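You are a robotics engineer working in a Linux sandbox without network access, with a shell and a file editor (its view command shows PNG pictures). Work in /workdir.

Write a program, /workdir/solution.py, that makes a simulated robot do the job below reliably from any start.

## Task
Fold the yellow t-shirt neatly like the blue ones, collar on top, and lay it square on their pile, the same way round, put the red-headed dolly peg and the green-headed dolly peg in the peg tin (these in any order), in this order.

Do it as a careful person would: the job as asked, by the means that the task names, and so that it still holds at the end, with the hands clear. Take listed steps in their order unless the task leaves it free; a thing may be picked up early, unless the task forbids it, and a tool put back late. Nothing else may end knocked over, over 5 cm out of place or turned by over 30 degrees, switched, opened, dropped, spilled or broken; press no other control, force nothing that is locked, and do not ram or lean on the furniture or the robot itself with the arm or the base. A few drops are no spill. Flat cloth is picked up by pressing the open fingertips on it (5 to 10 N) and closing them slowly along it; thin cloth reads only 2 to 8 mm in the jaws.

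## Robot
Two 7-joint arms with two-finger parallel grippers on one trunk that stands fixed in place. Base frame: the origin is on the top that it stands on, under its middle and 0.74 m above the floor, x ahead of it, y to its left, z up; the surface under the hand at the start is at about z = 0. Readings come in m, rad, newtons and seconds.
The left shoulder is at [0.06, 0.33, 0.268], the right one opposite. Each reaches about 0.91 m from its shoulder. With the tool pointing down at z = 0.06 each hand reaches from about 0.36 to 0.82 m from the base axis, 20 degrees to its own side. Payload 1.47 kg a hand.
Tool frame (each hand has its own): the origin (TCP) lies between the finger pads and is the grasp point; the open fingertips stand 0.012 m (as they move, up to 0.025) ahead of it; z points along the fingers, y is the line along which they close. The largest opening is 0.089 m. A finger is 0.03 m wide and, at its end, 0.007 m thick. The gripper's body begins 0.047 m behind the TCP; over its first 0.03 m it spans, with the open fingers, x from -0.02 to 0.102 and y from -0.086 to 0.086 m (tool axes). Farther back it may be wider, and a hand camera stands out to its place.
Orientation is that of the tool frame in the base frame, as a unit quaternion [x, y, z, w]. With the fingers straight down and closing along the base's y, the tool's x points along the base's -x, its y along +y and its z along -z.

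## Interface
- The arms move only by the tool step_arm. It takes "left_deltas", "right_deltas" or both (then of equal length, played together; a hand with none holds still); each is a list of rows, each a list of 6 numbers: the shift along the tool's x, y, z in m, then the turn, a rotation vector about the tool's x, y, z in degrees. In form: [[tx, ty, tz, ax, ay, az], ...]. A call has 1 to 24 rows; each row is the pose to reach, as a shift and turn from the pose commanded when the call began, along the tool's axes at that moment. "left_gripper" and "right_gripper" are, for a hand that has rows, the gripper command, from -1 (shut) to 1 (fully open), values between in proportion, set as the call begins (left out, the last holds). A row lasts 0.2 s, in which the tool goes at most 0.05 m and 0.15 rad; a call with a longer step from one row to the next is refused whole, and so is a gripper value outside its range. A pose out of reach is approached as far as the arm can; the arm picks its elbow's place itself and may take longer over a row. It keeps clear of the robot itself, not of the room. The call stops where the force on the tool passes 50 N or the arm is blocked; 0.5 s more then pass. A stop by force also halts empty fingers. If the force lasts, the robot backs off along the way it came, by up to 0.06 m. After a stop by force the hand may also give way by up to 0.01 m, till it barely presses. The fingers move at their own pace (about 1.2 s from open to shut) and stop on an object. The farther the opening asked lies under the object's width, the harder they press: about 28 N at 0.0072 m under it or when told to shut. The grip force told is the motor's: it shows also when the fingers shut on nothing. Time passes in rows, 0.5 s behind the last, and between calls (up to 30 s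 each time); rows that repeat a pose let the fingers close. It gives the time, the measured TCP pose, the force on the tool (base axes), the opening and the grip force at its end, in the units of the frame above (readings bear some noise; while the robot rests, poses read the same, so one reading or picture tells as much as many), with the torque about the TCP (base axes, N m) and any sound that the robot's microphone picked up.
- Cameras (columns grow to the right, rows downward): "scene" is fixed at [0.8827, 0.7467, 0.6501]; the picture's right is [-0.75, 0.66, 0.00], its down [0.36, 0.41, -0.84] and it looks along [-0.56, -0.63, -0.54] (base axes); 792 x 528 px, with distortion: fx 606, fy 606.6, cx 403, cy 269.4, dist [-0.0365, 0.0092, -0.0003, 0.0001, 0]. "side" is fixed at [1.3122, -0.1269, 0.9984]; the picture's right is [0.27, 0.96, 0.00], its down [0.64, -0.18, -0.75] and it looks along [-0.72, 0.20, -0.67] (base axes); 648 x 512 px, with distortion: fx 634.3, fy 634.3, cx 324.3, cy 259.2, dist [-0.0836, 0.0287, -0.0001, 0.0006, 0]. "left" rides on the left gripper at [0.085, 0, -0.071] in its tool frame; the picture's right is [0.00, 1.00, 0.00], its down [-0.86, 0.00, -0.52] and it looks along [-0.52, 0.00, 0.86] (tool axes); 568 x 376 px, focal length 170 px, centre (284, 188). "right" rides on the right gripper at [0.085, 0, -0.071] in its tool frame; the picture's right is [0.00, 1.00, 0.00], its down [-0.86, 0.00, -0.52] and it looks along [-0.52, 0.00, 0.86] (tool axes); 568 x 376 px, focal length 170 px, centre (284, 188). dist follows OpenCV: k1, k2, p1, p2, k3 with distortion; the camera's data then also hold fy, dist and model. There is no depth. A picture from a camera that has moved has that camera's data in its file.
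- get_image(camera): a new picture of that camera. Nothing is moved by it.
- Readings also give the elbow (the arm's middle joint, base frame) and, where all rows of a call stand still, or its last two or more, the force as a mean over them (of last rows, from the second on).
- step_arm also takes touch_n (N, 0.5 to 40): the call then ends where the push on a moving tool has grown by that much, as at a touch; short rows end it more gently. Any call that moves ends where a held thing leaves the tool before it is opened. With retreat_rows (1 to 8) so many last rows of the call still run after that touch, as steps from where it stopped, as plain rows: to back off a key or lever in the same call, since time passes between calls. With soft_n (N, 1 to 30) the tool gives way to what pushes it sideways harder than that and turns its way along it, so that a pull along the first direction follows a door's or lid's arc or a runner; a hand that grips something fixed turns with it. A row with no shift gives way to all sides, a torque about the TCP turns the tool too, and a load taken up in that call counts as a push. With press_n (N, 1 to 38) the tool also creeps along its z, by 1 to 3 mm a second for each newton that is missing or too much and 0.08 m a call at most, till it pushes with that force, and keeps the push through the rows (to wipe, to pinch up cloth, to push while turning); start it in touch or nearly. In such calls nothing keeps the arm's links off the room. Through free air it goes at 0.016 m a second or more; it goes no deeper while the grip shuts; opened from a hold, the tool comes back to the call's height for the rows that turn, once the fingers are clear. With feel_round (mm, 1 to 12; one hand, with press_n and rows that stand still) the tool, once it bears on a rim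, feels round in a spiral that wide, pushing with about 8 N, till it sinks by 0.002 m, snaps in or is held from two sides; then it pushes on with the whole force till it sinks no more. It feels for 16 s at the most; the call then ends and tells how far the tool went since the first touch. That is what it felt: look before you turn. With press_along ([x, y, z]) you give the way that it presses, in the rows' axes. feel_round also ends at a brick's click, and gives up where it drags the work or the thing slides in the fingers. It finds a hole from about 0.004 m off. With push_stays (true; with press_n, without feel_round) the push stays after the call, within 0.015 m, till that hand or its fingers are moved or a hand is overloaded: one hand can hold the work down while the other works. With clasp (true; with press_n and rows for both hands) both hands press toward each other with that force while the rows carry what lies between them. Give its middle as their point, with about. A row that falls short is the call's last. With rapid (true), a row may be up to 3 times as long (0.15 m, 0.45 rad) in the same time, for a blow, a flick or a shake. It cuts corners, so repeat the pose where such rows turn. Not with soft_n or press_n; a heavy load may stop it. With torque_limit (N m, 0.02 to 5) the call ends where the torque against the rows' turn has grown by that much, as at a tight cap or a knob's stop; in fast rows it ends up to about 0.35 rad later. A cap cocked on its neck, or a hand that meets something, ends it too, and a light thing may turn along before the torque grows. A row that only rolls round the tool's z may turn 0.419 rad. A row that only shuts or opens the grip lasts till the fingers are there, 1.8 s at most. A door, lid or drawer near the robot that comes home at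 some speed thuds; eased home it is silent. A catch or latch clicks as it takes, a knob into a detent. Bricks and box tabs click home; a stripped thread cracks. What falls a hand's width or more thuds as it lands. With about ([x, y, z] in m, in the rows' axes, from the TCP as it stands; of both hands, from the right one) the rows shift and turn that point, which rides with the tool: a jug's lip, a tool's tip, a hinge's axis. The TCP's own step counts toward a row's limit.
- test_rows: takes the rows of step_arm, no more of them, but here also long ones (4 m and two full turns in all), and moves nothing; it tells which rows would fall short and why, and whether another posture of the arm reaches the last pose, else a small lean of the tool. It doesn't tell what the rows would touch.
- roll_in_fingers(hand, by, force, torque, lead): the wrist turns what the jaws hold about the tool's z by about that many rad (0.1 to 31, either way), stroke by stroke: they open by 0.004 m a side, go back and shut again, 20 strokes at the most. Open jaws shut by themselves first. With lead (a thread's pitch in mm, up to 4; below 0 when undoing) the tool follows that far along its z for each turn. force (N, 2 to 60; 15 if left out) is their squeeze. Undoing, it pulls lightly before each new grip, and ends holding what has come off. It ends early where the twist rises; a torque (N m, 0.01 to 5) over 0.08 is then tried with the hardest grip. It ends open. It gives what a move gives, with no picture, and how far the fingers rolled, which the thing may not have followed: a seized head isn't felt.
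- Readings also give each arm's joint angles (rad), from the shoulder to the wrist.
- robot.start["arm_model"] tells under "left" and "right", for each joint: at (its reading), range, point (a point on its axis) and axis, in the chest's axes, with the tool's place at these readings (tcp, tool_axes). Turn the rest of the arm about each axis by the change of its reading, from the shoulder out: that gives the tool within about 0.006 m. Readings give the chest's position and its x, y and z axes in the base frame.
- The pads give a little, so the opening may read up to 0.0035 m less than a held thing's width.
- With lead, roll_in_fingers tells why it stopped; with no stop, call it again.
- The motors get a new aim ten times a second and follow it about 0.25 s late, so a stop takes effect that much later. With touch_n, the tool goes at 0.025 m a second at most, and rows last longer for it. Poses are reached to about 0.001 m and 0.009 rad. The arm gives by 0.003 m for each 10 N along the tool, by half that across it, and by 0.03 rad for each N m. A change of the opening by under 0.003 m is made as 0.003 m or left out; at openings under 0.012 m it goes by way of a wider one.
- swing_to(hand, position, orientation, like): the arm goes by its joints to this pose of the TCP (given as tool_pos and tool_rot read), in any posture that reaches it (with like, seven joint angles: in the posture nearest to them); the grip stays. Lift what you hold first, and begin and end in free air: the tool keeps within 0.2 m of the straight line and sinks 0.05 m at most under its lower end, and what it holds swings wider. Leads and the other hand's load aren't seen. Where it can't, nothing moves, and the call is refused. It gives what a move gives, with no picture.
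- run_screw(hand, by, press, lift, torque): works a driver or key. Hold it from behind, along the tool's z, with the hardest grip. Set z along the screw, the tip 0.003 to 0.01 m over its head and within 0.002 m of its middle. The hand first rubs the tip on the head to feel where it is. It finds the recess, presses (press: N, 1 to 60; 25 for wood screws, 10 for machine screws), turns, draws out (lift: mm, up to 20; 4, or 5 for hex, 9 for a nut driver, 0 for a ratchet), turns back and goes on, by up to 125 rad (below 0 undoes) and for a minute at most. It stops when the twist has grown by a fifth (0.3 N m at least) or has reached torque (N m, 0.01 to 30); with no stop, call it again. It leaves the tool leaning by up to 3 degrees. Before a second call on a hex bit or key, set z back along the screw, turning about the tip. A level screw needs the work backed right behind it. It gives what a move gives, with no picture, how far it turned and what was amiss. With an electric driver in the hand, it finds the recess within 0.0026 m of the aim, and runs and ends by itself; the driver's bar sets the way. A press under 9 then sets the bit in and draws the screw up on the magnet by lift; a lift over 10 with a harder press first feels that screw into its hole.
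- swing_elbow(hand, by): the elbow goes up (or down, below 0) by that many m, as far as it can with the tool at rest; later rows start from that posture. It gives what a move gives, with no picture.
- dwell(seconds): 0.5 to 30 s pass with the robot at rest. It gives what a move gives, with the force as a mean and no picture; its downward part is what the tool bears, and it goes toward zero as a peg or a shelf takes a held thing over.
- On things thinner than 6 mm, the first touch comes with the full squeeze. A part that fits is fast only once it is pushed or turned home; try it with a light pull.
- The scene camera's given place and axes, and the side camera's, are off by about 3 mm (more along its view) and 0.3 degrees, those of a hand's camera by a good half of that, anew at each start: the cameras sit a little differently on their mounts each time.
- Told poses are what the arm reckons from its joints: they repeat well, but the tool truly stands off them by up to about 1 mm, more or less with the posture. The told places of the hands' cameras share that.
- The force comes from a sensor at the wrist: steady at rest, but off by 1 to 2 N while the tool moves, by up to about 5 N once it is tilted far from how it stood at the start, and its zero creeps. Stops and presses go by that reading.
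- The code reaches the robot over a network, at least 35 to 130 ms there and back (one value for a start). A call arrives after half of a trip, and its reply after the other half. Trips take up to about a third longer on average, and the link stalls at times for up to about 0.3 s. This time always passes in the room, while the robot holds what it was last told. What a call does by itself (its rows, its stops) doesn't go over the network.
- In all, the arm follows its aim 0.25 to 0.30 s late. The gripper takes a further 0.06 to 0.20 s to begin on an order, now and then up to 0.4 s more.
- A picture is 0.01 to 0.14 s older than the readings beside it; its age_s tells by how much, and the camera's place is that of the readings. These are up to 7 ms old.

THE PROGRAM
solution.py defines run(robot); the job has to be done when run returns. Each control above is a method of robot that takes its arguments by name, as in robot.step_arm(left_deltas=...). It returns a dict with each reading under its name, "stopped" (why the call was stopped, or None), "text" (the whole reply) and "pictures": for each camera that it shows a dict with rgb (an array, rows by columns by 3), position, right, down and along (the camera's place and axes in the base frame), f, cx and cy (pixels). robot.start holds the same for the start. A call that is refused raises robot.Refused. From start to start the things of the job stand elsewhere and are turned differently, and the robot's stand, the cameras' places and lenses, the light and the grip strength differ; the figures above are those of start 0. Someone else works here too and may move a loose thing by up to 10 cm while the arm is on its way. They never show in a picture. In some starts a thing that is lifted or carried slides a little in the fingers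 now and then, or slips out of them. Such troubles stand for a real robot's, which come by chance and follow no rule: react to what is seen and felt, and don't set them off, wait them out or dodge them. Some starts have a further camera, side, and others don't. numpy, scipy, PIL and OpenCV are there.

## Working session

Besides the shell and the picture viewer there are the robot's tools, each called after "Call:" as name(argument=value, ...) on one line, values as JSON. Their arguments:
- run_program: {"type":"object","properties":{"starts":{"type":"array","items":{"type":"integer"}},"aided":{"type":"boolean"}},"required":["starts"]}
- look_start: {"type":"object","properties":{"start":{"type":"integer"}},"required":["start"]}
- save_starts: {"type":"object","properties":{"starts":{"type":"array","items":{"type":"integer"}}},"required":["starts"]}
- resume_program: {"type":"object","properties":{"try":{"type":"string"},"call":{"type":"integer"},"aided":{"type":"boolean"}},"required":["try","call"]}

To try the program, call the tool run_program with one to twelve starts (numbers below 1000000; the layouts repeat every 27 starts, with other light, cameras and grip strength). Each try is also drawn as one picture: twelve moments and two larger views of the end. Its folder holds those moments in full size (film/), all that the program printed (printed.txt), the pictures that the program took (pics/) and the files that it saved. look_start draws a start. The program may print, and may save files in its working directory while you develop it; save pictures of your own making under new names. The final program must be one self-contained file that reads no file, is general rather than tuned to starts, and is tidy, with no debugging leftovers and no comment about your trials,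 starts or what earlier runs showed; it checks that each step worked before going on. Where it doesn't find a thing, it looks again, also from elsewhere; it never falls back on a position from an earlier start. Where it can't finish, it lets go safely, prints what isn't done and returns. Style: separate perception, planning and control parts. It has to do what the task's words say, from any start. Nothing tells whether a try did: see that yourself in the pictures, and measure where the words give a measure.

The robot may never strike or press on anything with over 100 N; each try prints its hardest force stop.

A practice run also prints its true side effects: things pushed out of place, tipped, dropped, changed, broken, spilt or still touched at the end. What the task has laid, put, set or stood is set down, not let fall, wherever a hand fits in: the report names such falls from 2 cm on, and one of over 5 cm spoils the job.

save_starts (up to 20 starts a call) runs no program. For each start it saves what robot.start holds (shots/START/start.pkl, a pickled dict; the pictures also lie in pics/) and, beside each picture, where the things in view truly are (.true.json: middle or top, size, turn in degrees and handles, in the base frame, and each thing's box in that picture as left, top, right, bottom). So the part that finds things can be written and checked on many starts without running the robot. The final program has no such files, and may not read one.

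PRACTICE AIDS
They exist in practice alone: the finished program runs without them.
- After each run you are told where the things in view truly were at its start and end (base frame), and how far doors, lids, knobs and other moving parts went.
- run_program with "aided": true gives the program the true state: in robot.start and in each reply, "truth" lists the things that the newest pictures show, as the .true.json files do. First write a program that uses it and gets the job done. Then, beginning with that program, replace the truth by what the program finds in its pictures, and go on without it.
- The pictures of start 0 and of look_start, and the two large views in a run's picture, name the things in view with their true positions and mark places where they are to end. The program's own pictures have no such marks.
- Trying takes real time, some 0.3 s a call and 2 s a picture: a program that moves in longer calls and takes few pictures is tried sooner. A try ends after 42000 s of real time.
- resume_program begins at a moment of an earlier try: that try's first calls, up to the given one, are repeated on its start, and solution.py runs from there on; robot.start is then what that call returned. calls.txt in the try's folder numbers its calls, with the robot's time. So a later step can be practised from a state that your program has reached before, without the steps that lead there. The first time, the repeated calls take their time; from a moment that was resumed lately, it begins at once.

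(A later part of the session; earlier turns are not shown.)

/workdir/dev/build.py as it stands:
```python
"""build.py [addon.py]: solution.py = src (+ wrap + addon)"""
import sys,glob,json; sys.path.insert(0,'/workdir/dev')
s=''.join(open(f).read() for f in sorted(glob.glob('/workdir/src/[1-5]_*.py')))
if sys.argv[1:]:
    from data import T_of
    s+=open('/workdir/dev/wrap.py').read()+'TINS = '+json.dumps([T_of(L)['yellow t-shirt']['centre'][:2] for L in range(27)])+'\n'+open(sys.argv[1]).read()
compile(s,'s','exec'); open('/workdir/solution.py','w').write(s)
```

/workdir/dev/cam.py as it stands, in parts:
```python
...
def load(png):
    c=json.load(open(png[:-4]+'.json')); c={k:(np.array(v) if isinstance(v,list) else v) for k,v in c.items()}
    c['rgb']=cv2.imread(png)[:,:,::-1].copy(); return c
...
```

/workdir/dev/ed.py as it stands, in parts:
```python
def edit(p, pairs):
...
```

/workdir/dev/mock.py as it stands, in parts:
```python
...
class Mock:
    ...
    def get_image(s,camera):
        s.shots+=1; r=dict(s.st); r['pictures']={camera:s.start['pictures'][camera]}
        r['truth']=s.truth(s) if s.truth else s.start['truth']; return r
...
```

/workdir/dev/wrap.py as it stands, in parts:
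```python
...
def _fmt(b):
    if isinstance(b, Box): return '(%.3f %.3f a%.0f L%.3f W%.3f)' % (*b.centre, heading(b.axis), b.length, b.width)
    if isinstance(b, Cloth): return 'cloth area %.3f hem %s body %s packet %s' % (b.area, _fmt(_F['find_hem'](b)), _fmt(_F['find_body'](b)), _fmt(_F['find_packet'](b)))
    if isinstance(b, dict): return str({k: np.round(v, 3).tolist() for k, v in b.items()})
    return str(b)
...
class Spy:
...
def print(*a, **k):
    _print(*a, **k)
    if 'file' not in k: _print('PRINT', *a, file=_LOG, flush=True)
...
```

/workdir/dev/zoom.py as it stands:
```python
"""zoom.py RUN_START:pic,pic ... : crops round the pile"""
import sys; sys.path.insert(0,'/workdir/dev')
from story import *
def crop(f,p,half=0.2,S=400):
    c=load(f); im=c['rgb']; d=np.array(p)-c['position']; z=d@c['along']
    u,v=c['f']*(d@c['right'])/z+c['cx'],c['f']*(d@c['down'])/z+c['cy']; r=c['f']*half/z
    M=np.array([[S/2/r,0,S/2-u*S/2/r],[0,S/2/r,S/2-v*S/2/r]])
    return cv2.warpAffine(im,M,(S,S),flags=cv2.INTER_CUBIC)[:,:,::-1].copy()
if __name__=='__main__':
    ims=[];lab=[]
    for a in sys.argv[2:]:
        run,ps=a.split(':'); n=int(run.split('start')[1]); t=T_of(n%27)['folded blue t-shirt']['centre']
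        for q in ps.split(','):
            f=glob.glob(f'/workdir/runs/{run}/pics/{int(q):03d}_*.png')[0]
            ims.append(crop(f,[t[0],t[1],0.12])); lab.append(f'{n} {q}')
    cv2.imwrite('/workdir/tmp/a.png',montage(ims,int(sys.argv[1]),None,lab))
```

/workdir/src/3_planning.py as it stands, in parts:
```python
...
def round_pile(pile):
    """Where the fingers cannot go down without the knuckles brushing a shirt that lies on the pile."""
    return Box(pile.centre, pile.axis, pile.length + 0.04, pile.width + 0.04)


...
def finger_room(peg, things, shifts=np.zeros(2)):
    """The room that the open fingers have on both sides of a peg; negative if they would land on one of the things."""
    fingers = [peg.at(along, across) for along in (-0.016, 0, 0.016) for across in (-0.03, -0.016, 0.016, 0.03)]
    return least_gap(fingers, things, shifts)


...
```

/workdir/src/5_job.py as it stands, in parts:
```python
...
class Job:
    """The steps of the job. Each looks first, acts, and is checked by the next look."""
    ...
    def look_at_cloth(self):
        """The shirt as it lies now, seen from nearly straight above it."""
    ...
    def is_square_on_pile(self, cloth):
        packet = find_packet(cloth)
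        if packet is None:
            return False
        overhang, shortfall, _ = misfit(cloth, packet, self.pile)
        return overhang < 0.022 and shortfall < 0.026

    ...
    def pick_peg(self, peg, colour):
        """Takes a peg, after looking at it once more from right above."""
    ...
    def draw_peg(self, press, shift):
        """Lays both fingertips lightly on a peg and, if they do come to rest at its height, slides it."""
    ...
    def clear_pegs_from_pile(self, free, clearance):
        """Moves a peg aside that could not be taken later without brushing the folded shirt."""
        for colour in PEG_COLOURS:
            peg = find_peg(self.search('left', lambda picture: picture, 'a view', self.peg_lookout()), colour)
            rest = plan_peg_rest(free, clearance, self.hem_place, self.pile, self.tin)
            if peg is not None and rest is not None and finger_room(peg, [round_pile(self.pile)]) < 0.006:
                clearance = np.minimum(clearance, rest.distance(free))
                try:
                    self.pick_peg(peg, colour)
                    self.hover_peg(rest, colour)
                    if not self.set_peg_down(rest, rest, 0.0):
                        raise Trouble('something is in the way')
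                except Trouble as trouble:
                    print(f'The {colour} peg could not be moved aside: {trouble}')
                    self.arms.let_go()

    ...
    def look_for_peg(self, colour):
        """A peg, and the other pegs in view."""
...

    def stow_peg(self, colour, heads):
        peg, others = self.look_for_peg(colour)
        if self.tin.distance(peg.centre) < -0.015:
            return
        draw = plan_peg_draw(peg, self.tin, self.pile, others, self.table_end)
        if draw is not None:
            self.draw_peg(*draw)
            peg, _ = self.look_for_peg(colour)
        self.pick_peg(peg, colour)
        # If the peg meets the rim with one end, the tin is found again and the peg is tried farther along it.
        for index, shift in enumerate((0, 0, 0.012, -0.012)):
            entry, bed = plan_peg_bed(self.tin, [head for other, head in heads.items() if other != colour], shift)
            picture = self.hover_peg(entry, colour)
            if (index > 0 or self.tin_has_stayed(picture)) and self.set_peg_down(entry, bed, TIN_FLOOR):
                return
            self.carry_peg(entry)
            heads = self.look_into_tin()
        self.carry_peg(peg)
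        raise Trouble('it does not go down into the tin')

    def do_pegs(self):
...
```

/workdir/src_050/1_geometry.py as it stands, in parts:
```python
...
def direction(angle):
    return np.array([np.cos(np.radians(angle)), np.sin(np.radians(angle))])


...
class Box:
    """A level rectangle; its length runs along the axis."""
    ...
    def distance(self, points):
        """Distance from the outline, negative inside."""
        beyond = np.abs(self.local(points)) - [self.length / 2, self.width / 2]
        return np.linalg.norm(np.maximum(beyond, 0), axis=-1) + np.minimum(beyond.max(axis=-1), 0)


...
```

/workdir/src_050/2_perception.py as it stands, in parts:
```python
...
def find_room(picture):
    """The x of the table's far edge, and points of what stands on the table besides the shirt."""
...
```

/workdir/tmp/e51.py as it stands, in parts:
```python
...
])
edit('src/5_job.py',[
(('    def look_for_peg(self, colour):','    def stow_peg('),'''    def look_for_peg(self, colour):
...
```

Call:
run_program(starts=[20,4,11,18,22,24,10,26], aided=true)

```text
start 20: the program ran to its end; ended at 120 s after 64 calls; force stops 0; side effects: none; picture: runs/051_start20/film.png
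truly, at the start (base frame, m): yellow t-shirt middle [0.275, -0.12, 0.032], its own corners (two of the hem, then the upper outer ends) [[0.25, -0.045, 0.001], [0.276, -0.113, 0.001], [0.191, -0.194, 0.001], [0.335, -0.047, 0.001]], the middle of its top edge [0.274, -0.207, 0.005], 21% lying open; red-headed dolly peg middle [0.497, 0.217, 0.016], turned -152.0 degrees; peg tin top [0.394, 0.247, 0.012], turned 90.0 degrees; green-headed dolly peg middle [0.612, 0.262, 0.014], turned -149.0 degrees; peg tin middle [0.394, 0.247, 0.031], turned 90.0 degrees; peg board middle [0.472, 0.247, 0.004], turned 90.0 degrees; folded blue t-shirt middle [0.494, 0.457, 0.039], turned 96.0 degrees; folded blue t-shirt middle [0.492, 0.462, 0.018], turned 93.0 degrees; linen board middle [0.495, 0.462, 0.004], turned 95.0 degrees
truly, at the end (base frame, m): yellow t-shirt middle [0.275, -0.12, 0.032], its own corners (two of the hem, then the upper outer ends) [[0.25, -0.045, 0.001], [0.276, -0.113, 0.001], [0.191, -0.194, 0.001], [0.335, -0.047, 0.001]], the middle of its top edge [0.274, -0.207, 0.005], 21% lying open; red-headed dolly peg middle [0.409, 0.25, 0.02], turned -90.0 degrees; peg tin top [0.394, 0.245, 0.012], turned 90.0 degrees; green-headed dolly peg middle [0.382, 0.242, 0.02], turned -90.0 degrees; peg tin middle [0.394, 0.245, 0.031], turned 90.0 degrees; peg board middle [0.472, 0.244, 0.004], turned 90.0 degrees; folded blue t-shirt middle [0.494, 0.457, 0.039], turned 96.0 degrees; folded blue t-shirt middle [0.492, 0.462, 0.018], turned 93.0 degrees; linen board middle [0.495, 0.462, 0.004], turned 95.0 degrees; ironing basket middle [0.488, -0.438, 0.04], turned -173.0 degrees
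draw (0.464 0.329 a-1 L0.090 W0.016) room tin 0.012 pile -0.020 [ 0.037 -0.033]
draw (0.609 0.260 a-149 L0.090 W0.016) room tin 0.145 pile 0.063 None
Done: the yellow shirt lies folded on the pile, and both pegs are in the tin.

start 4: the program ran to its end; ended at 124 s after 64 calls; force stops 0; side effects: none; picture: runs/051_start4/film.png
truly, at the start (base frame, m): yellow t-shirt middle [0.345, -0.257, 0.032], its own corners (two of the hem, then the upper outer ends) [[0.357, -0.178, 0.001], [0.349, -0.251, 0.001], [0.237, -0.284, 0.001], [0.432, -0.219, 0.001]], the middle of its top edge [0.304, -0.334, 0.005], 21% lying open; red-headed dolly peg middle [0.548, 0.221, 0.016], turned 79.0 degrees; peg tin top [0.444, 0.193, 0.012], turned 91.0 degrees; green-headed dolly peg middle [0.605, 0.111, 0.008], turned 14.0 degrees; peg tin middle [0.444, 0.193, 0.031], turned 91.0 degrees; peg board middle [0.522, 0.195, 0.004], turned 91.0 degrees; folded blue t-shirt middle [0.519, 0.41, 0.039], turned 91.0 degrees
truly, at the end (base frame, m): yellow t-shirt middle [0.345, -0.257, 0.032], its own corners (two of the hem, then the upper outer ends) [[0.357, -0.178, 0.001], [0.349, -0.251, 0.001], [0.237, -0.284, 0.001], [0.432, -0.219, 0.001]], the middle of its top edge [0.304, -0.334, 0.005], 21% lying open; red-headed dolly peg middle [0.46, 0.204, 0.02], turned 90.0 degrees; peg tin top [0.443, 0.191, 0.012], turned 91.0 degrees; green-headed dolly peg middle [0.434, 0.198, 0.02], turned -90.0 degrees; peg tin middle [0.443, 0.191, 0.031], turned 91.0 degrees; peg board middle [0.521, 0.192, 0.004], turned 91.0 degrees; folded blue t-shirt middle [0.519, 0.41, 0.039], turned 91.0 degrees; folded blue t-shirt middle [0.52, 0.419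, 0.018], turned 89.0 degrees; linen board middle [0.52, 0.415, 0.004], turned 90.0 degrees; ironing basket middle [0.538, -0.481, 0.04], turned -164.0 degrees
draw (0.478 0.280 a179 L0.090 W0.016) room tin -0.005 pile -0.012 [ 0.112 -0.024]
draw (0.607 0.114 a7 L0.090 W0.016) room tin 0.097 pile 0.158 None
Done: the yellow shirt lies folded on the pile, and both pegs are in the tin.

start 11: the program ran to its end; ended at 115 s after 64 calls; force stops 0; side effects: none; picture: runs/051_start11/film.png
truly, at the start (base frame, m): yellow t-shirt middle [0.202, -0.002, 0.032], its own corners (two of the hem, then the upper outer ends) [[0.187, 0.077, 0.001], [0.204, 0.006, 0.001], [0.109, -0.063, 0.001], [0.271, 0.063, 0.001]], the middle of its top edge [0.19, -0.088, 0.005], 20% lying open; red-headed dolly peg middle [0.393, 0.326, 0.016], turned 120.0 degrees; peg tin top [0.299, 0.337, 0.012], turned 94.0 degrees; green-headed dolly peg middle [0.502, 0.308, 0.016], turned 135.0 degrees; folded blue t-shirt middle [0.366, 0.56, 0.039], turned 88.0 degrees; folded blue t-shirt middle [0.368, 0.571, 0.018], turned 85.0 degrees; linen board middle [0.368, 0.565, 0.004], turned 86.0 degrees; peg tin middle [0.299, 0.337, 0.031], turned 94.0 degrees; peg board middle [0.377, 0.342, 0.004], turned 94.0 degrees
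truly, at the end (base frame, m): yellow t-shirt middle [0.202, -0.002, 0.032], its own corners (two of the hem, then the upper outer ends) [[0.187, 0.077, 0.001], [0.204, 0.006, 0.001], [0.109, -0.063, 0.001], [0.271, 0.063, 0.001]], the middle of its top edge [0.19, -0.088, 0.005], 20% lying open; red-headed dolly peg middle [0.318, 0.338, 0.02], turned 92.0 degrees; peg tin top [0.301, 0.335, 0.012], turned 92.0 degrees; green-headed dolly peg middle [0.29, 0.347, 0.02], turned 92.0 degrees; peg tin middle [0.301, 0.335, 0.031], turned 92.0 degrees; peg board middle [0.376, 0.338, 0.004], turned 92.0 degrees; ironing basket middle [0.322, -0.345, 0.04], turned 173.0 degrees; folded blue t-shirt middle [0.366, 0.56, 0.039], turned 88.0 degrees; folded blue t-shirt middle [0.368, 0.571, 0.018], turned 85.0 degrees; linen board middle [0.368, 0.565, 0.004], turned 86.0 degrees
draw (0.393 0.324 a119 L0.090 W0.016) room tin 0.016 pile 0.095 None
draw (0.363 0.425 a-177 L0.090 W0.016) room tin 0.005 pile -0.007 [ 0.065 -0.025]
Done: the yellow shirt lies folded on the pile, and both pegs are in the tin.

start 18: the program ran to its end; ended at 115 s after 64 calls; force stops 0; side effects: none; picture: runs/051_start18/film.png
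truly, at the start (base frame, m): yellow t-shirt middle [0.27, -0.176, 0.032], its own corners (two of the hem, then the upper outer ends) [[0.262, -0.097, 0.001], [0.273, -0.17, 0.001], [0.173, -0.23, 0.001], [0.345, -0.118, 0.001]], the middle of its top edge [0.251, -0.262, 0.005], 21% lying open; red-headed dolly peg middle [0.372, 0.274, 0.016], turned -92.0 degrees; peg tin top [0.296, 0.23, 0.012], turned 93.0 degrees; green-headed dolly peg middle [0.496, 0.18, 0.016], turned -137.0 degrees; folded blue t-shirt middle [0.369, 0.46, 0.039], turned 91.0 degrees; peg board middle [0.373, 0.234, 0.004], turned 93.0 degrees; peg tin middle [0.296, 0.23, 0.031], turned 93.0 degrees; folded blue t-shirt middle [0.37, 0.468, 0.018], turned 89.0 degrees; linen board middle [0.37, 0.465, 0.004], turned 90.0 degrees
truly, at the end (base frame, m): yellow t-shirt middle [0.27, -0.176, 0.032], its own corners (two of the hem, then the upper outer ends) [[0.262, -0.097, 0.001], [0.273, -0.17, 0.001], [0.173, -0.23, 0.001], [0.345, -0.118, 0.001]], the middle of its top edge [0.251, -0.262, 0.005], 21% lying open; red-headed dolly peg middle [0.314, 0.235, 0.02], turned -88.0 degrees; peg tin top [0.297, 0.229, 0.012], turned 92.0 degrees; green-headed dolly peg middle [0.287, 0.231, 0.02], turned -88.0 degrees; peg tin middle [0.297, 0.229, 0.031], turned 92.0 degrees; peg board middle [0.374, 0.233, 0.004], turned 93.0 degrees; folded blue t-shirt middle [0.369, 0.46, 0.039], turned 91.0 degrees; ironing basket middle [0.333, -0.418, 0.04], turned 172.0 degrees; folded blue t-shirt middle [0.37, 0.468, 0.018], turned 89.0 degrees; linen board middle [0.37, 0.465, 0.004], turned 90.0 degrees
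draw (0.346 0.314 a2 L0.090 W0.016) room tin -0.006 pile 0.004 [ 0.075 -0.008]
draw (0.498 0.179 a-138 L0.090 W0.016) room tin 0.122 pile 0.143 None
Done: the yellow shirt lies folded on the pile, and both pegs are in the tin.

start 22: the program ran to its end; ended at 128 s after 64 calls; force stops 0; side effects: none; picture: runs/051_start22/film.png
truly, at the start (base frame, m): yellow t-shirt middle [0.307, -0.18, 0.032], its own corners (two of the hem, then the upper outer ends) [[0.313, -0.101, 0.001], [0.311, -0.174, 0.001], [0.202, -0.216, 0.001], [0.391, -0.136, 0.001]], the middle of its top edge [0.273, -0.26, 0.005], 21% lying open; red-headed dolly peg middle [0.483, 0.205, 0.016], turned 67.0 degrees; peg tin top [0.405, 0.246, 0.012], turned 85.0 degrees; green-headed dolly peg middle [0.585, 0.257, 0.016], turned 89.0 degrees; peg tin middle [0.405, 0.246, 0.031], turned 85.0 degrees; peg board middle [0.482, 0.239, 0.004], turned 85.0 degrees; folded blue t-shirt middle [0.492, 0.46, 0.039], turned 88.0 degrees
truly, at the end (base frame, m): yellow t-shirt middle [0.307, -0.18, 0.032], its own corners (two of the hem, then the upper outer ends) [[0.313, -0.101, 0.001], [0.311, -0.174, 0.001], [0.202, -0.216, 0.001], [0.391, -0.136, 0.001]], the middle of its top edge [0.273, -0.26, 0.005], 21% lying open; red-headed dolly peg middle [0.427, 0.256, 0.02], turned 84.0 degrees; peg tin top [0.407, 0.244, 0.012], turned 83.0 degrees; green-headed dolly peg middle [0.398, 0.249, 0.02], turned 82.0 degrees; peg tin middle [0.407, 0.244, 0.031], turned 83.0 degrees; peg board middle [0.481, 0.235, 0.004], turned 83.0 degrees; folded blue t-shirt middle [0.492, 0.46, 0.039], turned 88.0 degrees; folded blue t-shirt middle [0.493, 0.471, 0.018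], turned 86.0 degrees; linen board middle [0.493, 0.465, 0.004], turned 87.0 degrees; ironing basket middle [0.477, -0.437, 0.04], turned 179.0 degrees
draw (0.444 0.329 a175 L0.090 W0.016) room tin -0.005 pile -0.010 [ 0.086 -0.028]
draw (0.586 0.254 a88 L0.090 W0.016) room tin 0.098 pile 0.077 None
Done: the yellow shirt lies folded on the pile, and both pegs are in the tin.

start 24: the program ran to its end; ended at 111 s after 66 calls; force stops 0; side effects: none; picture: runs/051_start24/film.png
truly, at the start (base frame, m): yellow t-shirt middle [0.18, -0.033, 0.032], its own corners (two of the hem, then the upper outer ends) [[0.184, 0.047, 0.001], [0.184, -0.027, 0.001], [0.075, -0.071, 0.001], [0.263, 0.013, 0.001]], the middle of its top edge [0.148, -0.114, 0.005], 21% lying open; red-headed dolly peg middle [0.36, 0.306, 0.016], turned 163.0 degrees; peg tin top [0.242, 0.265, 0.012], turned 90.0 degrees; green-headed dolly peg middle [0.457, 0.23, 0.015], turned -161.0 degrees; peg tin middle [0.242, 0.265, 0.031], turned 90.0 degrees; peg board middle [0.32, 0.265, 0.004], turned 90.0 degrees; folded blue t-shirt middle [0.329, 0.502, 0.039], turned 92.0 degrees; folded blue t-shirt middle [0.33, 0.51, 0.018], turned 90.0 degrees; linen board middle [0.33, 0.507, 0.004], turned 91.0 degrees
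truly, at the end (base frame, m): yellow t-shirt middle [0.18, -0.033, 0.032], its own corners (two of the hem, then the upper outer ends) [[0.184, 0.047, 0.001], [0.184, -0.027, 0.001], [0.075, -0.071, 0.001], [0.263, 0.013, 0.001]], the middle of its top edge [0.148, -0.114, 0.005], 21% lying open; red-headed dolly peg middle [0.262, 0.271, 0.02], turned 91.0 degrees; peg tin top [0.245, 0.263, 0.012], turned 91.0 degrees; green-headed dolly peg middle [0.233, 0.259, 0.02], turned 87.0 degrees; peg tin middle [0.245, 0.263, 0.031], turned 91.0 degrees; peg board middle [0.319, 0.263, 0.004], turned 90.0 degrees; ironing basket middle [0.313, -0.388, 0.04], turned 172.0 degrees; folded blue t-shirt middle [0.329, 0.502, 0.039], turned 92.0 degrees; folded blue t-shirt middle [0.33, 0.51, 0.018], turned 90.0 degrees; linen board middle [0.33, 0.507, 0.004], turned 91.0 degrees
draw (0.289 0.352 a179 L0.090 W0.016) room tin -0.005 pile 0.005 [ 0.033 -0.013]
draw (0.456 0.230 a-159 L0.090 W0.016) room tin 0.142 pile 0.135 None
Done: the yellow shirt lies folded on the pile, and both pegs are in the tin.

start 10: the program ran to its end; ended at 144 s after 79 calls; force stops 0; side effects: none; picture: runs/051_start10/film.png
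truly, at the start (base frame, m): yellow t-shirt middle [0.297, -0.102, 0.032], its own corners (two of the hem, then the upper outer ends) [[0.313, -0.024, 0.001], [0.302, -0.096, 0.001], [0.189, -0.125, 0.001], [0.386, -0.068, 0.001]], the middle of its top edge [0.254, -0.178, 0.005], 21% lying open; red-headed dolly peg middle [0.428, 0.249, 0.016], turned -98.0 degrees; peg tin top [0.342, 0.305, 0.012], turned 90.0 degrees; green-headed dolly peg middle [0.561, 0.274, 0.014], turned 127.0 degrees; peg tin middle [0.342, 0.305, 0.031], turned 90.0 degrees; peg board middle [0.42, 0.305, 0.004], turned 90.0 degrees; folded blue t-shirt middle [0.434, 0.512, 0.039], turned 88.0 degrees; folded blue t-shirt middle [0.435, 0.522, 0.018], turned 86.0 degrees; linen board middle [0.435, 0.517, 0.004], turned 87.0 degrees; ironing basket middle [0.409, -0.355, 0.04], turned 178.0 degrees
truly, at the end (base frame, m): yellow t-shirt middle [0.297, -0.102, 0.032], its own corners (two of the hem, then the upper outer ends) [[0.313, -0.024, 0.001], [0.302, -0.096, 0.001], [0.189, -0.125, 0.001], [0.386, -0.068, 0.001]], the middle of its top edge [0.254, -0.178, 0.005], 21% lying open; red-headed dolly peg middle [0.335, 0.306, 0.02], turned -90.0 degrees; peg tin top [0.347, 0.304, 0.012], turned 89.0 degrees; green-headed dolly peg middle [0.362, 0.303, 0.02], turned 91.0 degrees; peg tin middle [0.347, 0.304, 0.031], turned 89.0 degrees; peg board middle [0.42, 0.303, 0.004], turned 89.0 degrees; ironing basket middle [0.409, -0.355, 0.04], turned 178.0 degrees; folded blue t-shirt middle [0.434, 0.512, 0.039], turned 88.0 degrees; folded blue t-shirt middle [0.435, 0.523, 0.018], turned 86.0 degrees; linen board middle [0.435, 0.517, 0.004], turned 87.0 degrees
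draw (0.379 0.393 a-2 L0.090 W0.016) room tin -0.005 pile -0.023 [-0.115  0.   ]
A try with the red peg failed: the fingers met something on the way down
draw (0.561 0.272 a126 L0.090 W0.016) room tin 0.140 pile 0.096 None
draw (0.302 0.393 a1 L0.090 W0.016) room tin -0.007 pile -0.020 [-0.04  0.  ]
Done: the yellow shirt lies folded on the pile, and both pegs are in the tin.

start 26: the program ran to its end; ended at 113 s after 64 calls; force stops 0; side effects: none; picture: runs/051_start26/film.png
truly, at the start (base frame, m): yellow t-shirt middle [0.303, -0.112, 0.032], its own corners (two of the hem, then the upper outer ends) [[0.28, -0.035, 0.001], [0.304, -0.104, 0.001], [0.217, -0.183, 0.001], [0.365, -0.04, 0.001]], the middle of its top edge [0.3, -0.199, 0.005], 21% lying open; red-headed dolly peg middle [0.439, 0.236, 0.016], turned 47.0 degrees; peg tin top [0.342, 0.255, 0.012], turned 90.0 degrees; green-headed dolly peg middle [0.559, 0.242, 0.015], turned -139.0 degrees; folded blue t-shirt middle [0.413, 0.46, 0.039], turned 89.0 degrees; peg tin middle [0.342, 0.255, 0.031], turned 90.0 degrees; peg board middle [0.42, 0.255, 0.004], turned 90.0 degrees; folded blue t-shirt middle [0.414, 0.47, 0.018], turned 86.0 degrees; linen board middle [0.414, 0.465, 0.004], turned 87.0 degrees
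truly, at the end (base frame, m): yellow t-shirt middle [0.303, -0.112, 0.032], its own corners (two of the hem, then the upper outer ends) [[0.28, -0.035, 0.001], [0.304, -0.104, 0.001], [0.217, -0.183, 0.001], [0.365, -0.04, 0.001]], the middle of its top edge [0.3, -0.199, 0.005], 21% lying open; red-headed dolly peg middle [0.357, 0.262, 0.02], turned 89.0 degrees; peg tin top [0.342, 0.253, 0.012], turned 89.0 degrees; green-headed dolly peg middle [0.329, 0.248, 0.02], turned -90.0 degrees; peg tin middle [0.342, 0.253, 0.031], turned 89.0 degrees; peg board middle [0.42, 0.252, 0.004], turned 90.0 degrees; folded blue t-shirt middle [0.413, 0.46, 0.039], turned 89.0 degrees; folded blue t-shirt middle [0.414, 0.47, 0.018], turned 86.0 degrees; ironing basket middle [0.432, -0.423, 0.04], turned 172.0 degrees; linen board middle [0.414, 0.465, 0.004], turned 87.0 degrees
draw (0.411 0.340 a-179 L0.090 W0.016) room tin 0.011 pile -0.021 [ 0.033 -0.037]
draw (0.560 0.241 a-135 L0.090 W0.016) room tin 0.143 pile 0.076 None
Done: the yellow shirt lies folded on the pile, and both pegs are in the tin.
```

```bash
cd /workdir && for s in 20 4 11 18 22 24 10 26; do echo "== $s"; awk '/PROLOGUE DONE/{f=1} f' runs/051_start$s/log.txt | grep -E "PRINT draw|truth (red|green)|pick_peg l" | sed -E 's/ r:.*//; s/\[[0-9]+s //; s/-headed dolly peg//; s/ q\[.*//' | cut -c1-120 | awk '/PRINT draw/{n++} n==1' | head -8; done 2>&1 | head -75
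cat > dev/a_182.py <<'E'
def run(robot):
    job = Job(Spy(robot))
    job.pile = Box(np.array([.491, .459]), direction(6), .226, .187); job.tin = Box(np.array([.397, .248]), direction(90), .125, .085)
    job.table_end = _TE
    job.look_at_pile = None
    job.robot.get_image(camera='scene')
    job.do_pegs()
    job.cloth_place = job.pile.centre; job.cloth = None
    print('square', job.is_square_on_pile(job.look_at_cloth()))
_ppd = plan_peg_draw
def plan_peg_draw(peg, tin, pile, others, te):
    r = _ppd(peg, tin, pile, others, te)
    print('draw', _fmt(peg), 'room tin %.3f pile %.3f' % (finger_room(peg, [tin]), finger_room(peg, [round_pile(pile)])), r and r[1].round(3)); return r
E
python3 - <<'E' >> dev/a_182.py
import sys; sys.path.insert(0,'/workdir/dev')
from zoom import *
f=sorted(glob.glob('/workdir/runs/050_start182/pics/*right.png'))[1]
print('_TE = %.3f'%find_room(load(f))[0])
E
tail -1 dev/a_182.py; python3 dev/build.py dev/a_182.py
```

```text
== 20
PRINT draw (0.464 0.329 a-1 L0.090 W0.016) room tin 0.012 pile -0.020 [ 0.037 -0.033]
     truth red {'centre': [0.476, 0.323, 0.008], 'yaw': 1.0, 'tilt': 0}
     truth green {'centre': [0.613, 0.26, 0.014], 'yaw': -148.0, 'tilt': 9}
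t=71.8 c38] do_pegs/stow_peg/pick_peg l:[0.474 0.322 0.12 ] F[ 0.3  0.  -0.6] w27.9
t=72.8 c40] do_pegs/stow_peg/pick_peg l:[0.476 0.323 0.096] F[ 0.3  0.6 -0.1] w27.9
t=76.7 c41] do_pegs/stow_peg/pick_peg l:[0.475 0.322 0.032] F[-0.4  0.3  0.7] w27.9
t=78.2 c42] do_pegs/stow_peg/pick_peg l:[0.475 0.322 0.033] F[ 0.3 -0.2 -0.1] w16.1
     truth red {'centre': [0.4, 0.248, 0.075], 'yaw': -91.0, 'tilt': 1}
== 4
PRINT draw (0.478 0.280 a179 L0.090 W0.016) room tin -0.005 pile -0.012 [ 0.112 -0.024]
     truth red {'centre': [0.534, 0.269, 0.008], 'yaw': 179.0, 'tilt': 0}
     truth green {'centre': [0.605, 0.109, 0.008], 'yaw': 8.0, 'tilt': 90}
t=75.2 c38] do_pegs/stow_peg/pick_peg l:[0.538 0.27  0.12 ] F[ 0.2 -0.1  0. ] w28.4
t=76.2 c40] do_pegs/stow_peg/pick_peg l:[0.539 0.271 0.096] F[ 0.1 -0.2  0.1] w28.4
t=80.2 c41] do_pegs/stow_peg/pick_peg l:[0.539 0.272 0.033] F[-0.1  0.2  0.6] w28.4
t=81.6 c42] do_pegs/stow_peg/pick_peg l:[0.539 0.272 0.034] F[0.  0.  0.1] w16.0
     truth red {'centre': [0.451, 0.197, 0.074], 'yaw': 90.0, 'tilt': 0}
== 11
PRINT draw (0.393 0.324 a119 L0.090 W0.016) room tin 0.016 pile 0.095 None
t=55.2 c31] do_pegs/stow_peg/pick_peg l:[0.393 0.324 0.12 ] F[ 0.1 -0.3 -0.2] w28.0
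t=56.1 c33] do_pegs/stow_peg/pick_peg l:[0.393 0.324 0.095] F[ 0.1 -0.1 -0.2] w28.0
t=59.9 c34] do_pegs/stow_peg/pick_peg l:[0.394 0.323 0.033] F[-0.1  0.1  0.6] w28.0
t=61.2 c35] do_pegs/stow_peg/pick_peg l:[0.394 0.323 0.034] F[ 0.3  0.1 -0.1] w16.0
     truth red {'centre': [0.305, 0.338, 0.083], 'yaw': 91.0, 'tilt': 0}
     truth red {'centre': [0.316, 0.339, 0.02], 'yaw': 92.0, 'tilt': 0}
== 18
PRINT draw (0.346 0.314 a2 L0.090 W0.016) room tin -0.006 pile 0.004 [ 0.075 -0.008]
     truth red {'centre': [0.378, 0.311, 0.008], 'yaw': 3.0, 'tilt': 0}
     truth green {'centre': [0.496, 0.178, 0.016], 'yaw': -138.0, 'tilt': 0}
t=69.6 c38] do_pegs/stow_peg/pick_peg l:[0.38 0.31 0.12] F[0.  0.3 0.2] w28.1
t=70.5 c40] do_pegs/stow_peg/pick_peg l:[0.382 0.312 0.094] F[-0.3  0.4  0. ] w28.1
t=74.2 c41] do_pegs/stow_peg/pick_peg l:[0.382 0.312 0.033] F[-0.2  0.1  1. ] w28.1
t=75.7 c42] do_pegs/stow_peg/pick_peg l:[0.382 0.312 0.034] F[-0.4  0.   0.2] w16.1
     truth red {'centre': [0.302, 0.237, 0.074], 'yaw': -87.0, 'tilt': 1}
== 22
PRINT draw (0.444 0.329 a175 L0.090 W0.016) room tin -0.005 pile -0.010 [ 0.086 -0.028]
     truth red {'centre': [0.493, 0.313, 0.008], 'yaw': 175.0, 'tilt': 0}
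t=79.0 c38] do_pegs/stow_peg/pick_peg l:[0.497 0.311 0.122] F[0.1 0.1 0. ] w27.5
t=80.1 c40] do_pegs/stow_peg/pick_peg l:[0.499 0.312 0.095] F[0.1 0.2 0.1] w27.5
t=83.9 c41] do_pegs/stow_peg/pick_peg l:[0.499 0.312 0.033] F[-0.3  0.3  0.8] w27.5
t=85.2 c42] do_pegs/stow_peg/pick_peg l:[0.499 0.312 0.035] F[0.1 0.2 0.3] w16.0
     truth red {'centre': [0.414, 0.249, 0.073], 'yaw': 84.0, 'tilt': 0}
     truth red {'centre': [0.425, 0.256, 0.02], 'yaw': 84.0, 'tilt': 0}
== 24
PRINT draw (0.289 0.352 a179 L0.090 W0.016) room tin -0.005 pile 0.005 [ 0.033 -0.013]
     truth red {'centre': [0.305, 0.345, 0.008], 'yaw': 179.0, 'tilt': 0}
t=66.0 c40] do_pegs/stow_peg/pick_peg l:[0.305 0.345 0.12 ] F[ 0.  -0.1  0. ] w27.6
t=66.8 c42] do_pegs/stow_peg/pick_peg l:[0.307 0.348 0.096] F[-0.1  0.1  0.1] w27.6
t=70.9 c43] do_pegs/stow_peg/pick_peg l:[0.306 0.346 0.033] F[-0.3  0.1  0.8] w27.6
t=72.2 c44] do_pegs/stow_peg/pick_peg l:[0.306 0.346 0.034] F[-0.1 -0.3  0. ] w16.0
     truth red {'centre': [0.249, 0.267, 0.074], 'yaw': 89.0, 'tilt': 2}
     truth red {'centre': [0.259, 0.272, 0.02], 'yaw': 91.0, 'tilt': 0}
== 10
PRINT draw (0.379 0.393 a-2 L0.090 W0.016) room tin -0.005 pile -0.023 [-0.115  0.   ]
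     truth red {'centre': [0.298, 0.392, 0.008], 'yaw': -1.0, 'tilt': 0}
t=74.4 c38] do_pegs/stow_peg/pick_peg l:[0.302 0.392 0.119] F[0.3 0.  0. ] w27.6
t=75.3 c40] do_pegs/stow_peg/pick_peg l:[0.302 0.394 0.096] F[-0.2  0.  -0.1] w27.6
t=77.3 c41] do_pegs/stow_peg/pick_peg l:[0.302 0.394 0.07 ] F[-0.1 -0.1  1. ] w27.9
== 26
PRINT draw (0.411 0.340 a-179 L0.090 W0.016) room tin 0.011 pile -0.021 [ 0.033 -0.037]
     truth red {'centre': [0.418, 0.33, 0.008], 'yaw': 179.0, 'tilt': 0}
     truth green {'centre': [0.56, 0.238, 0.014], 'yaw': -137.0, 'tilt': 10}
t=68.5 c38] do_pegs/stow_peg/pick_peg l:[0.418 0.332 0.12 ] F[-0.1  0.   0.1] w27.9
t=69.4 c40] do_pegs/stow_peg/pick_peg l:[0.422 0.331 0.095] F[ 0.1 -0.2  0.5] w27.9
t=73.2 c41] do_pegs/stow_peg/pick_peg l:[0.421 0.332 0.033] F[-0.2 -0.2  1. ] w27.9
t=74.5 c42] do_pegs/stow_peg/pick_peg l:[0.421 0.332 0.034] F[ 0.  -0.2  0.3] w16.0
     truth red {'centre': [0.347, 0.258, 0.074], 'yaw': 89.0, 'tilt': 0}
_TE = 0.678
```

```bash
cd /workdir && cat > tmp/e53.py <<'E'
import sys; sys.path.insert(0,'/workdir/dev')
from ed import edit
edit('src/5_job.py',[
(('    def stow_peg(self, colour, heads):','        self.pick_peg(peg, colour)\n        # If the peg meets'),'''    def free_peg(self, peg, others, colour):
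        """Draws a peg that is hemmed in to where the fingers fit beside it. Returns it as it lies then."""
        for _ in range(3):
            draw = plan_peg_draw(peg, self.tin, self.pile, others, self.table_end)
            if draw is None:
                break
            self.draw_peg(*draw)
            peg, others = self.look_for_peg(colour)
            if finger_room(peg, [self.tin, *others]) > 0:
                break
        return peg

    def stow_peg(self, colour, heads):
        peg, others = self.look_for_peg(colour)
        if self.tin.distance(peg.centre) < -0.015:
            return
        peg = self.free_peg(peg, others, colour)
'''),
])
E
python3 tmp/e53.py && sed -i '/job.look_at_pile = None/d' dev/a_182.py && python3 dev/build.py dev/a_182.py
```

```text
(no output)
```

Call:
resume_program(try="050_start182", call=98, aided=true)

```text
start 182: the program ran to its end; ended at 261 s after 33 calls; force stops 0; side effects: none; picture: runs/052_start182/film.png
truly, at the start (base frame, m): yellow t-shirt middle [0.275, -0.12, 0.032], its own corners (two of the hem, then the upper outer ends) [[0.25, -0.045, 0.001], [0.276, -0.113, 0.001], [0.191, -0.194, 0.001], [0.335, -0.047, 0.001]], the middle of its top edge [0.274, -0.207, 0.005], 21% lying open; red-headed dolly peg middle [0.497, 0.217, 0.016], turned -152.0 degrees; peg tin top [0.394, 0.247, 0.012], turned 90.0 degrees; green-headed dolly peg middle [0.612, 0.262, 0.014], turned -149.0 degrees; peg tin middle [0.394, 0.247, 0.031], turned 90.0 degrees; peg board middle [0.472, 0.247, 0.004], turned 90.0 degrees; folded blue t-shirt middle [0.494, 0.457, 0.039], turned 96.0 degrees; folded blue t-shirt middle [0.492, 0.462, 0.018], turned 93.0 degrees; linen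 board middle [0.495, 0.462, 0.004], turned 95.0 degrees
truly, at the end (base frame, m): yellow t-shirt middle [0.501, 0.46, 0.064], its own corners (two of the hem, then the upper outer ends) [[0.431, 0.419, 0.061], [0.429, 0.482, 0.057], [0.469, 0.505, 0.058], [0.51, 0.387, 0.065]], the middle of its top edge [0.389, 0.453, 0.051], 28% lying open; red-headed dolly peg middle [0.411, 0.242, 0.02], turned -91.0 degrees; peg tin top [0.395, 0.247, 0.012], turned 90.0 degrees; green-headed dolly peg middle [0.383, 0.251, 0.02], turned 90.0 degrees; folded blue t-shirt middle [0.494, 0.457, 0.039], turned 96.0 degrees; folded blue t-shirt middle [0.492, 0.462, 0.018], turned 93.0 degrees; linen board middle [0.495, 0.462, 0.004], turned 95.0 degrees; peg tin middle [0.395, 0.247, 0.031], turned 90.0 degrees; peg board middle [0.472, 0.247, 0.004], turned 90.0 degrees; ironing basket middle [0.488, -0.438, 0.04], turned -173.0 degrees
draw (0.429 0.325 a180 L0.090 W0.016) room tin -0.011 pile -0.019 [-0.11  0.  ]
draw (0.348 0.325 a-177 L0.090 W0.016) room tin -0.010 pile 0.005 [-0.03  0.  ]
square True
```

```bash
cd /workdir && python3 dev/build.py && cp solution.py sol_053.py && cp -r src src_053 && diff sol_049.py solution.py; python3 -m pyflakes solution.py 2>&1 | head; awk 'length>135' solution.py | wc -l; grep -n -i "truth\|open(\|log.txt\|say(" solution.py | head; python3 -c "print([s%27 for s in (190,193,195,197,198,199,201,202,203,204,206,209)])"
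```

```text
741c741
<         for across in (0, -0.003, -0.006):
---
>         for across in (-0.002, -0.004, -0.006):
804,807c804,806
< def finger_room(peg, things):
<     """The room that the open fingers have on both sides of a peg; negative if they would land on one of the things."""
<     fingers = np.array([peg.at(along, across) for along in (-0.016, 0, 0.016) for across in (-0.03, -0.016, 0.016, 0.03)])
<     return min(thing.distance(fingers).min() for thing in things)
---
> def least_gap(points, things, shifts):
>     """How near a group of points comes to any of the things, for each of its shifts."""
>     return np.min([thing.distance(np.array(points) + shifts[..., None, :]).min(axis=-1) for thing in things], axis=0)
810,813c809,812
< def plan_peg_draw(peg, things, table_end):
<     """For a peg that is hemmed in: a press on its open side, and the shift that draws it clear. Else None."""
<     def moved(shift):
<         return Box(peg.centre + shift, peg.axis, peg.length, peg.width)
---
> def finger_room(peg, things, shifts=np.zeros(2)):
>     """The room that the open fingers have on both sides of a peg; negative if they would land on one of the things."""
>     fingers = [peg.at(along, across) for along in (-0.016, 0, 0.016) for across in (-0.03, -0.016, 0.016, 0.03)]
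>     return least_gap(fingers, things, shifts)
815,817d813
<     def gaps(shift):
<         spine = np.linspace(peg.at(-peg.length / 2), peg.at(peg.length / 2), 7) + shift
<         return np.array([thing.distance(spine).min() for thing in things])
819,821c815,816
<     def is_open(shift):
<         return (peg.centre[0] + shift[0] < max(peg.centre[0], table_end - 0.06)
<                 and all((gaps(share * shift) > np.minimum(gaps(0), 0.012) - 0.002).all() for share in (0.25, 0.5, 0.75, 1)))
---
> def plan_peg_draw(peg, tin, pile, others, table_end):
>     """For a peg that is hemmed in: a press on its open side, and the shortest shift that draws it clear. Else None.
823,831c818,836
<     if finger_room(peg, things) > 0:
<         return None
<     for distance in (0.02, 0.035, 0.05, 0.07):
<         shifts = filter(is_open, distance * direction(np.arange(0, 360, 15)).T)
<         shift = max(shifts, key=lambda shift: finger_room(moved(shift), things), default=None)
<         if shift is not None and finger_room(moved(shift), things) > 0.012:
<             sides = [peg.at(0, across) for across in (-0.008, 0.008)]
<             open_side = max(sides, key=lambda xy: min(thing.distance(xy) for thing in things))
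<             return Box(open_side, left_of(peg.axis), 0, 0), shift
---
>     One that cannot be drawn clear of the pile as well is at least drawn away from the hard things.
>     """
>     things = [tin, pile, *others]
>     side = max((-0.008, 0.008), key=lambda across: min(thing.distance(peg.at(0, across)) for thing in things))
>     moving = [peg.at(along, across) for along in np.linspace(-1, 1, 7) * peg.length / 2 for across in (-0.008, 0.008)]
>     moving += [peg.at(along, side + across) for along in (-0.027, -0.014, 0.014, 0.027) for across in (-0.015, 0.015)]
>     shifts = np.arange(0, 0.16, 0.005)[:, None, None] * direction(np.arange(0, 360, 3)).T
>     reach = np.linalg.norm(peg.centre + shifts - SHOULDER['left'][:2], axis=-1)
>     is_open = (shifts[..., 0] <= max(0, table_end - 0.06 - peg.centre[0])) & (reach >= np.minimum(reach[0] - 0.025, 0.2))
>     for thing in things:
>         gaps = least_gap(moving, [thing], shifts)
>         is_open &= gaps > np.minimum(gaps[0], 0.006) - 0.002
>     is_open = np.logical_and.accumulate(is_open)
>     for avoided in ([tin, round_pile(pile), *others], [tin, *others]):
>         if finger_room(peg, avoided) > 0:
>             return None
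>         for ways, rooms in zip(shifts, finger_room(peg, avoided, shifts) * is_open):
>             if rooms.max() > 0.015:
>                 return Box(peg.at(0, side), left_of(peg.axis), 0, 0), ways[rooms.argmax()]
1405,1406c1410,1411
<         """A peg, and the things that may be in the fingers' way."""
<         def peg_and_things(picture):
---
>         """A peg, and the other pegs in view."""
>         def peg_and_others(picture):
1409c1414
<             return peg and (peg, [self.tin, round_pile(self.pile), *filter(None, pegs.values())])
---
>             return peg and (peg, list(filter(None, pegs.values())))
1411c1416,1428
<         return self.search('left', peg_and_things, f'the {colour} peg', self.peg_lookout())
---
>         return self.search('left', peg_and_others, f'the {colour} peg', self.peg_lookout())
> 
>     def free_peg(self, peg, others, colour):
>         """Draws a peg that is hemmed in to where the fingers fit beside it. Returns it as it lies then."""
>         for _ in range(3):
>             draw = plan_peg_draw(peg, self.tin, self.pile, others, self.table_end)
>             if draw is None:
>                 break
>             self.draw_peg(*draw)
>             peg, others = self.look_for_peg(colour)
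>             if finger_room(peg, [self.tin, *others]) > 0:
>                 break
>         return peg
1414c1431
<         peg, things = self.look_for_peg(colour)
---
>         peg, others = self.look_for_peg(colour)
1417,1420c1434
<         draw = plan_peg_draw(peg, things, self.table_end)
<         if draw is not None:
<             self.draw_peg(*draw)
<             peg, _ = self.look_for_peg(colour)
---
>         peg = self.free_peg(peg, others, colour)
python3.13: No module named pyflakes
0
[1, 4, 6, 8, 9, 10, 12, 13, 14, 15, 17, 20]
```

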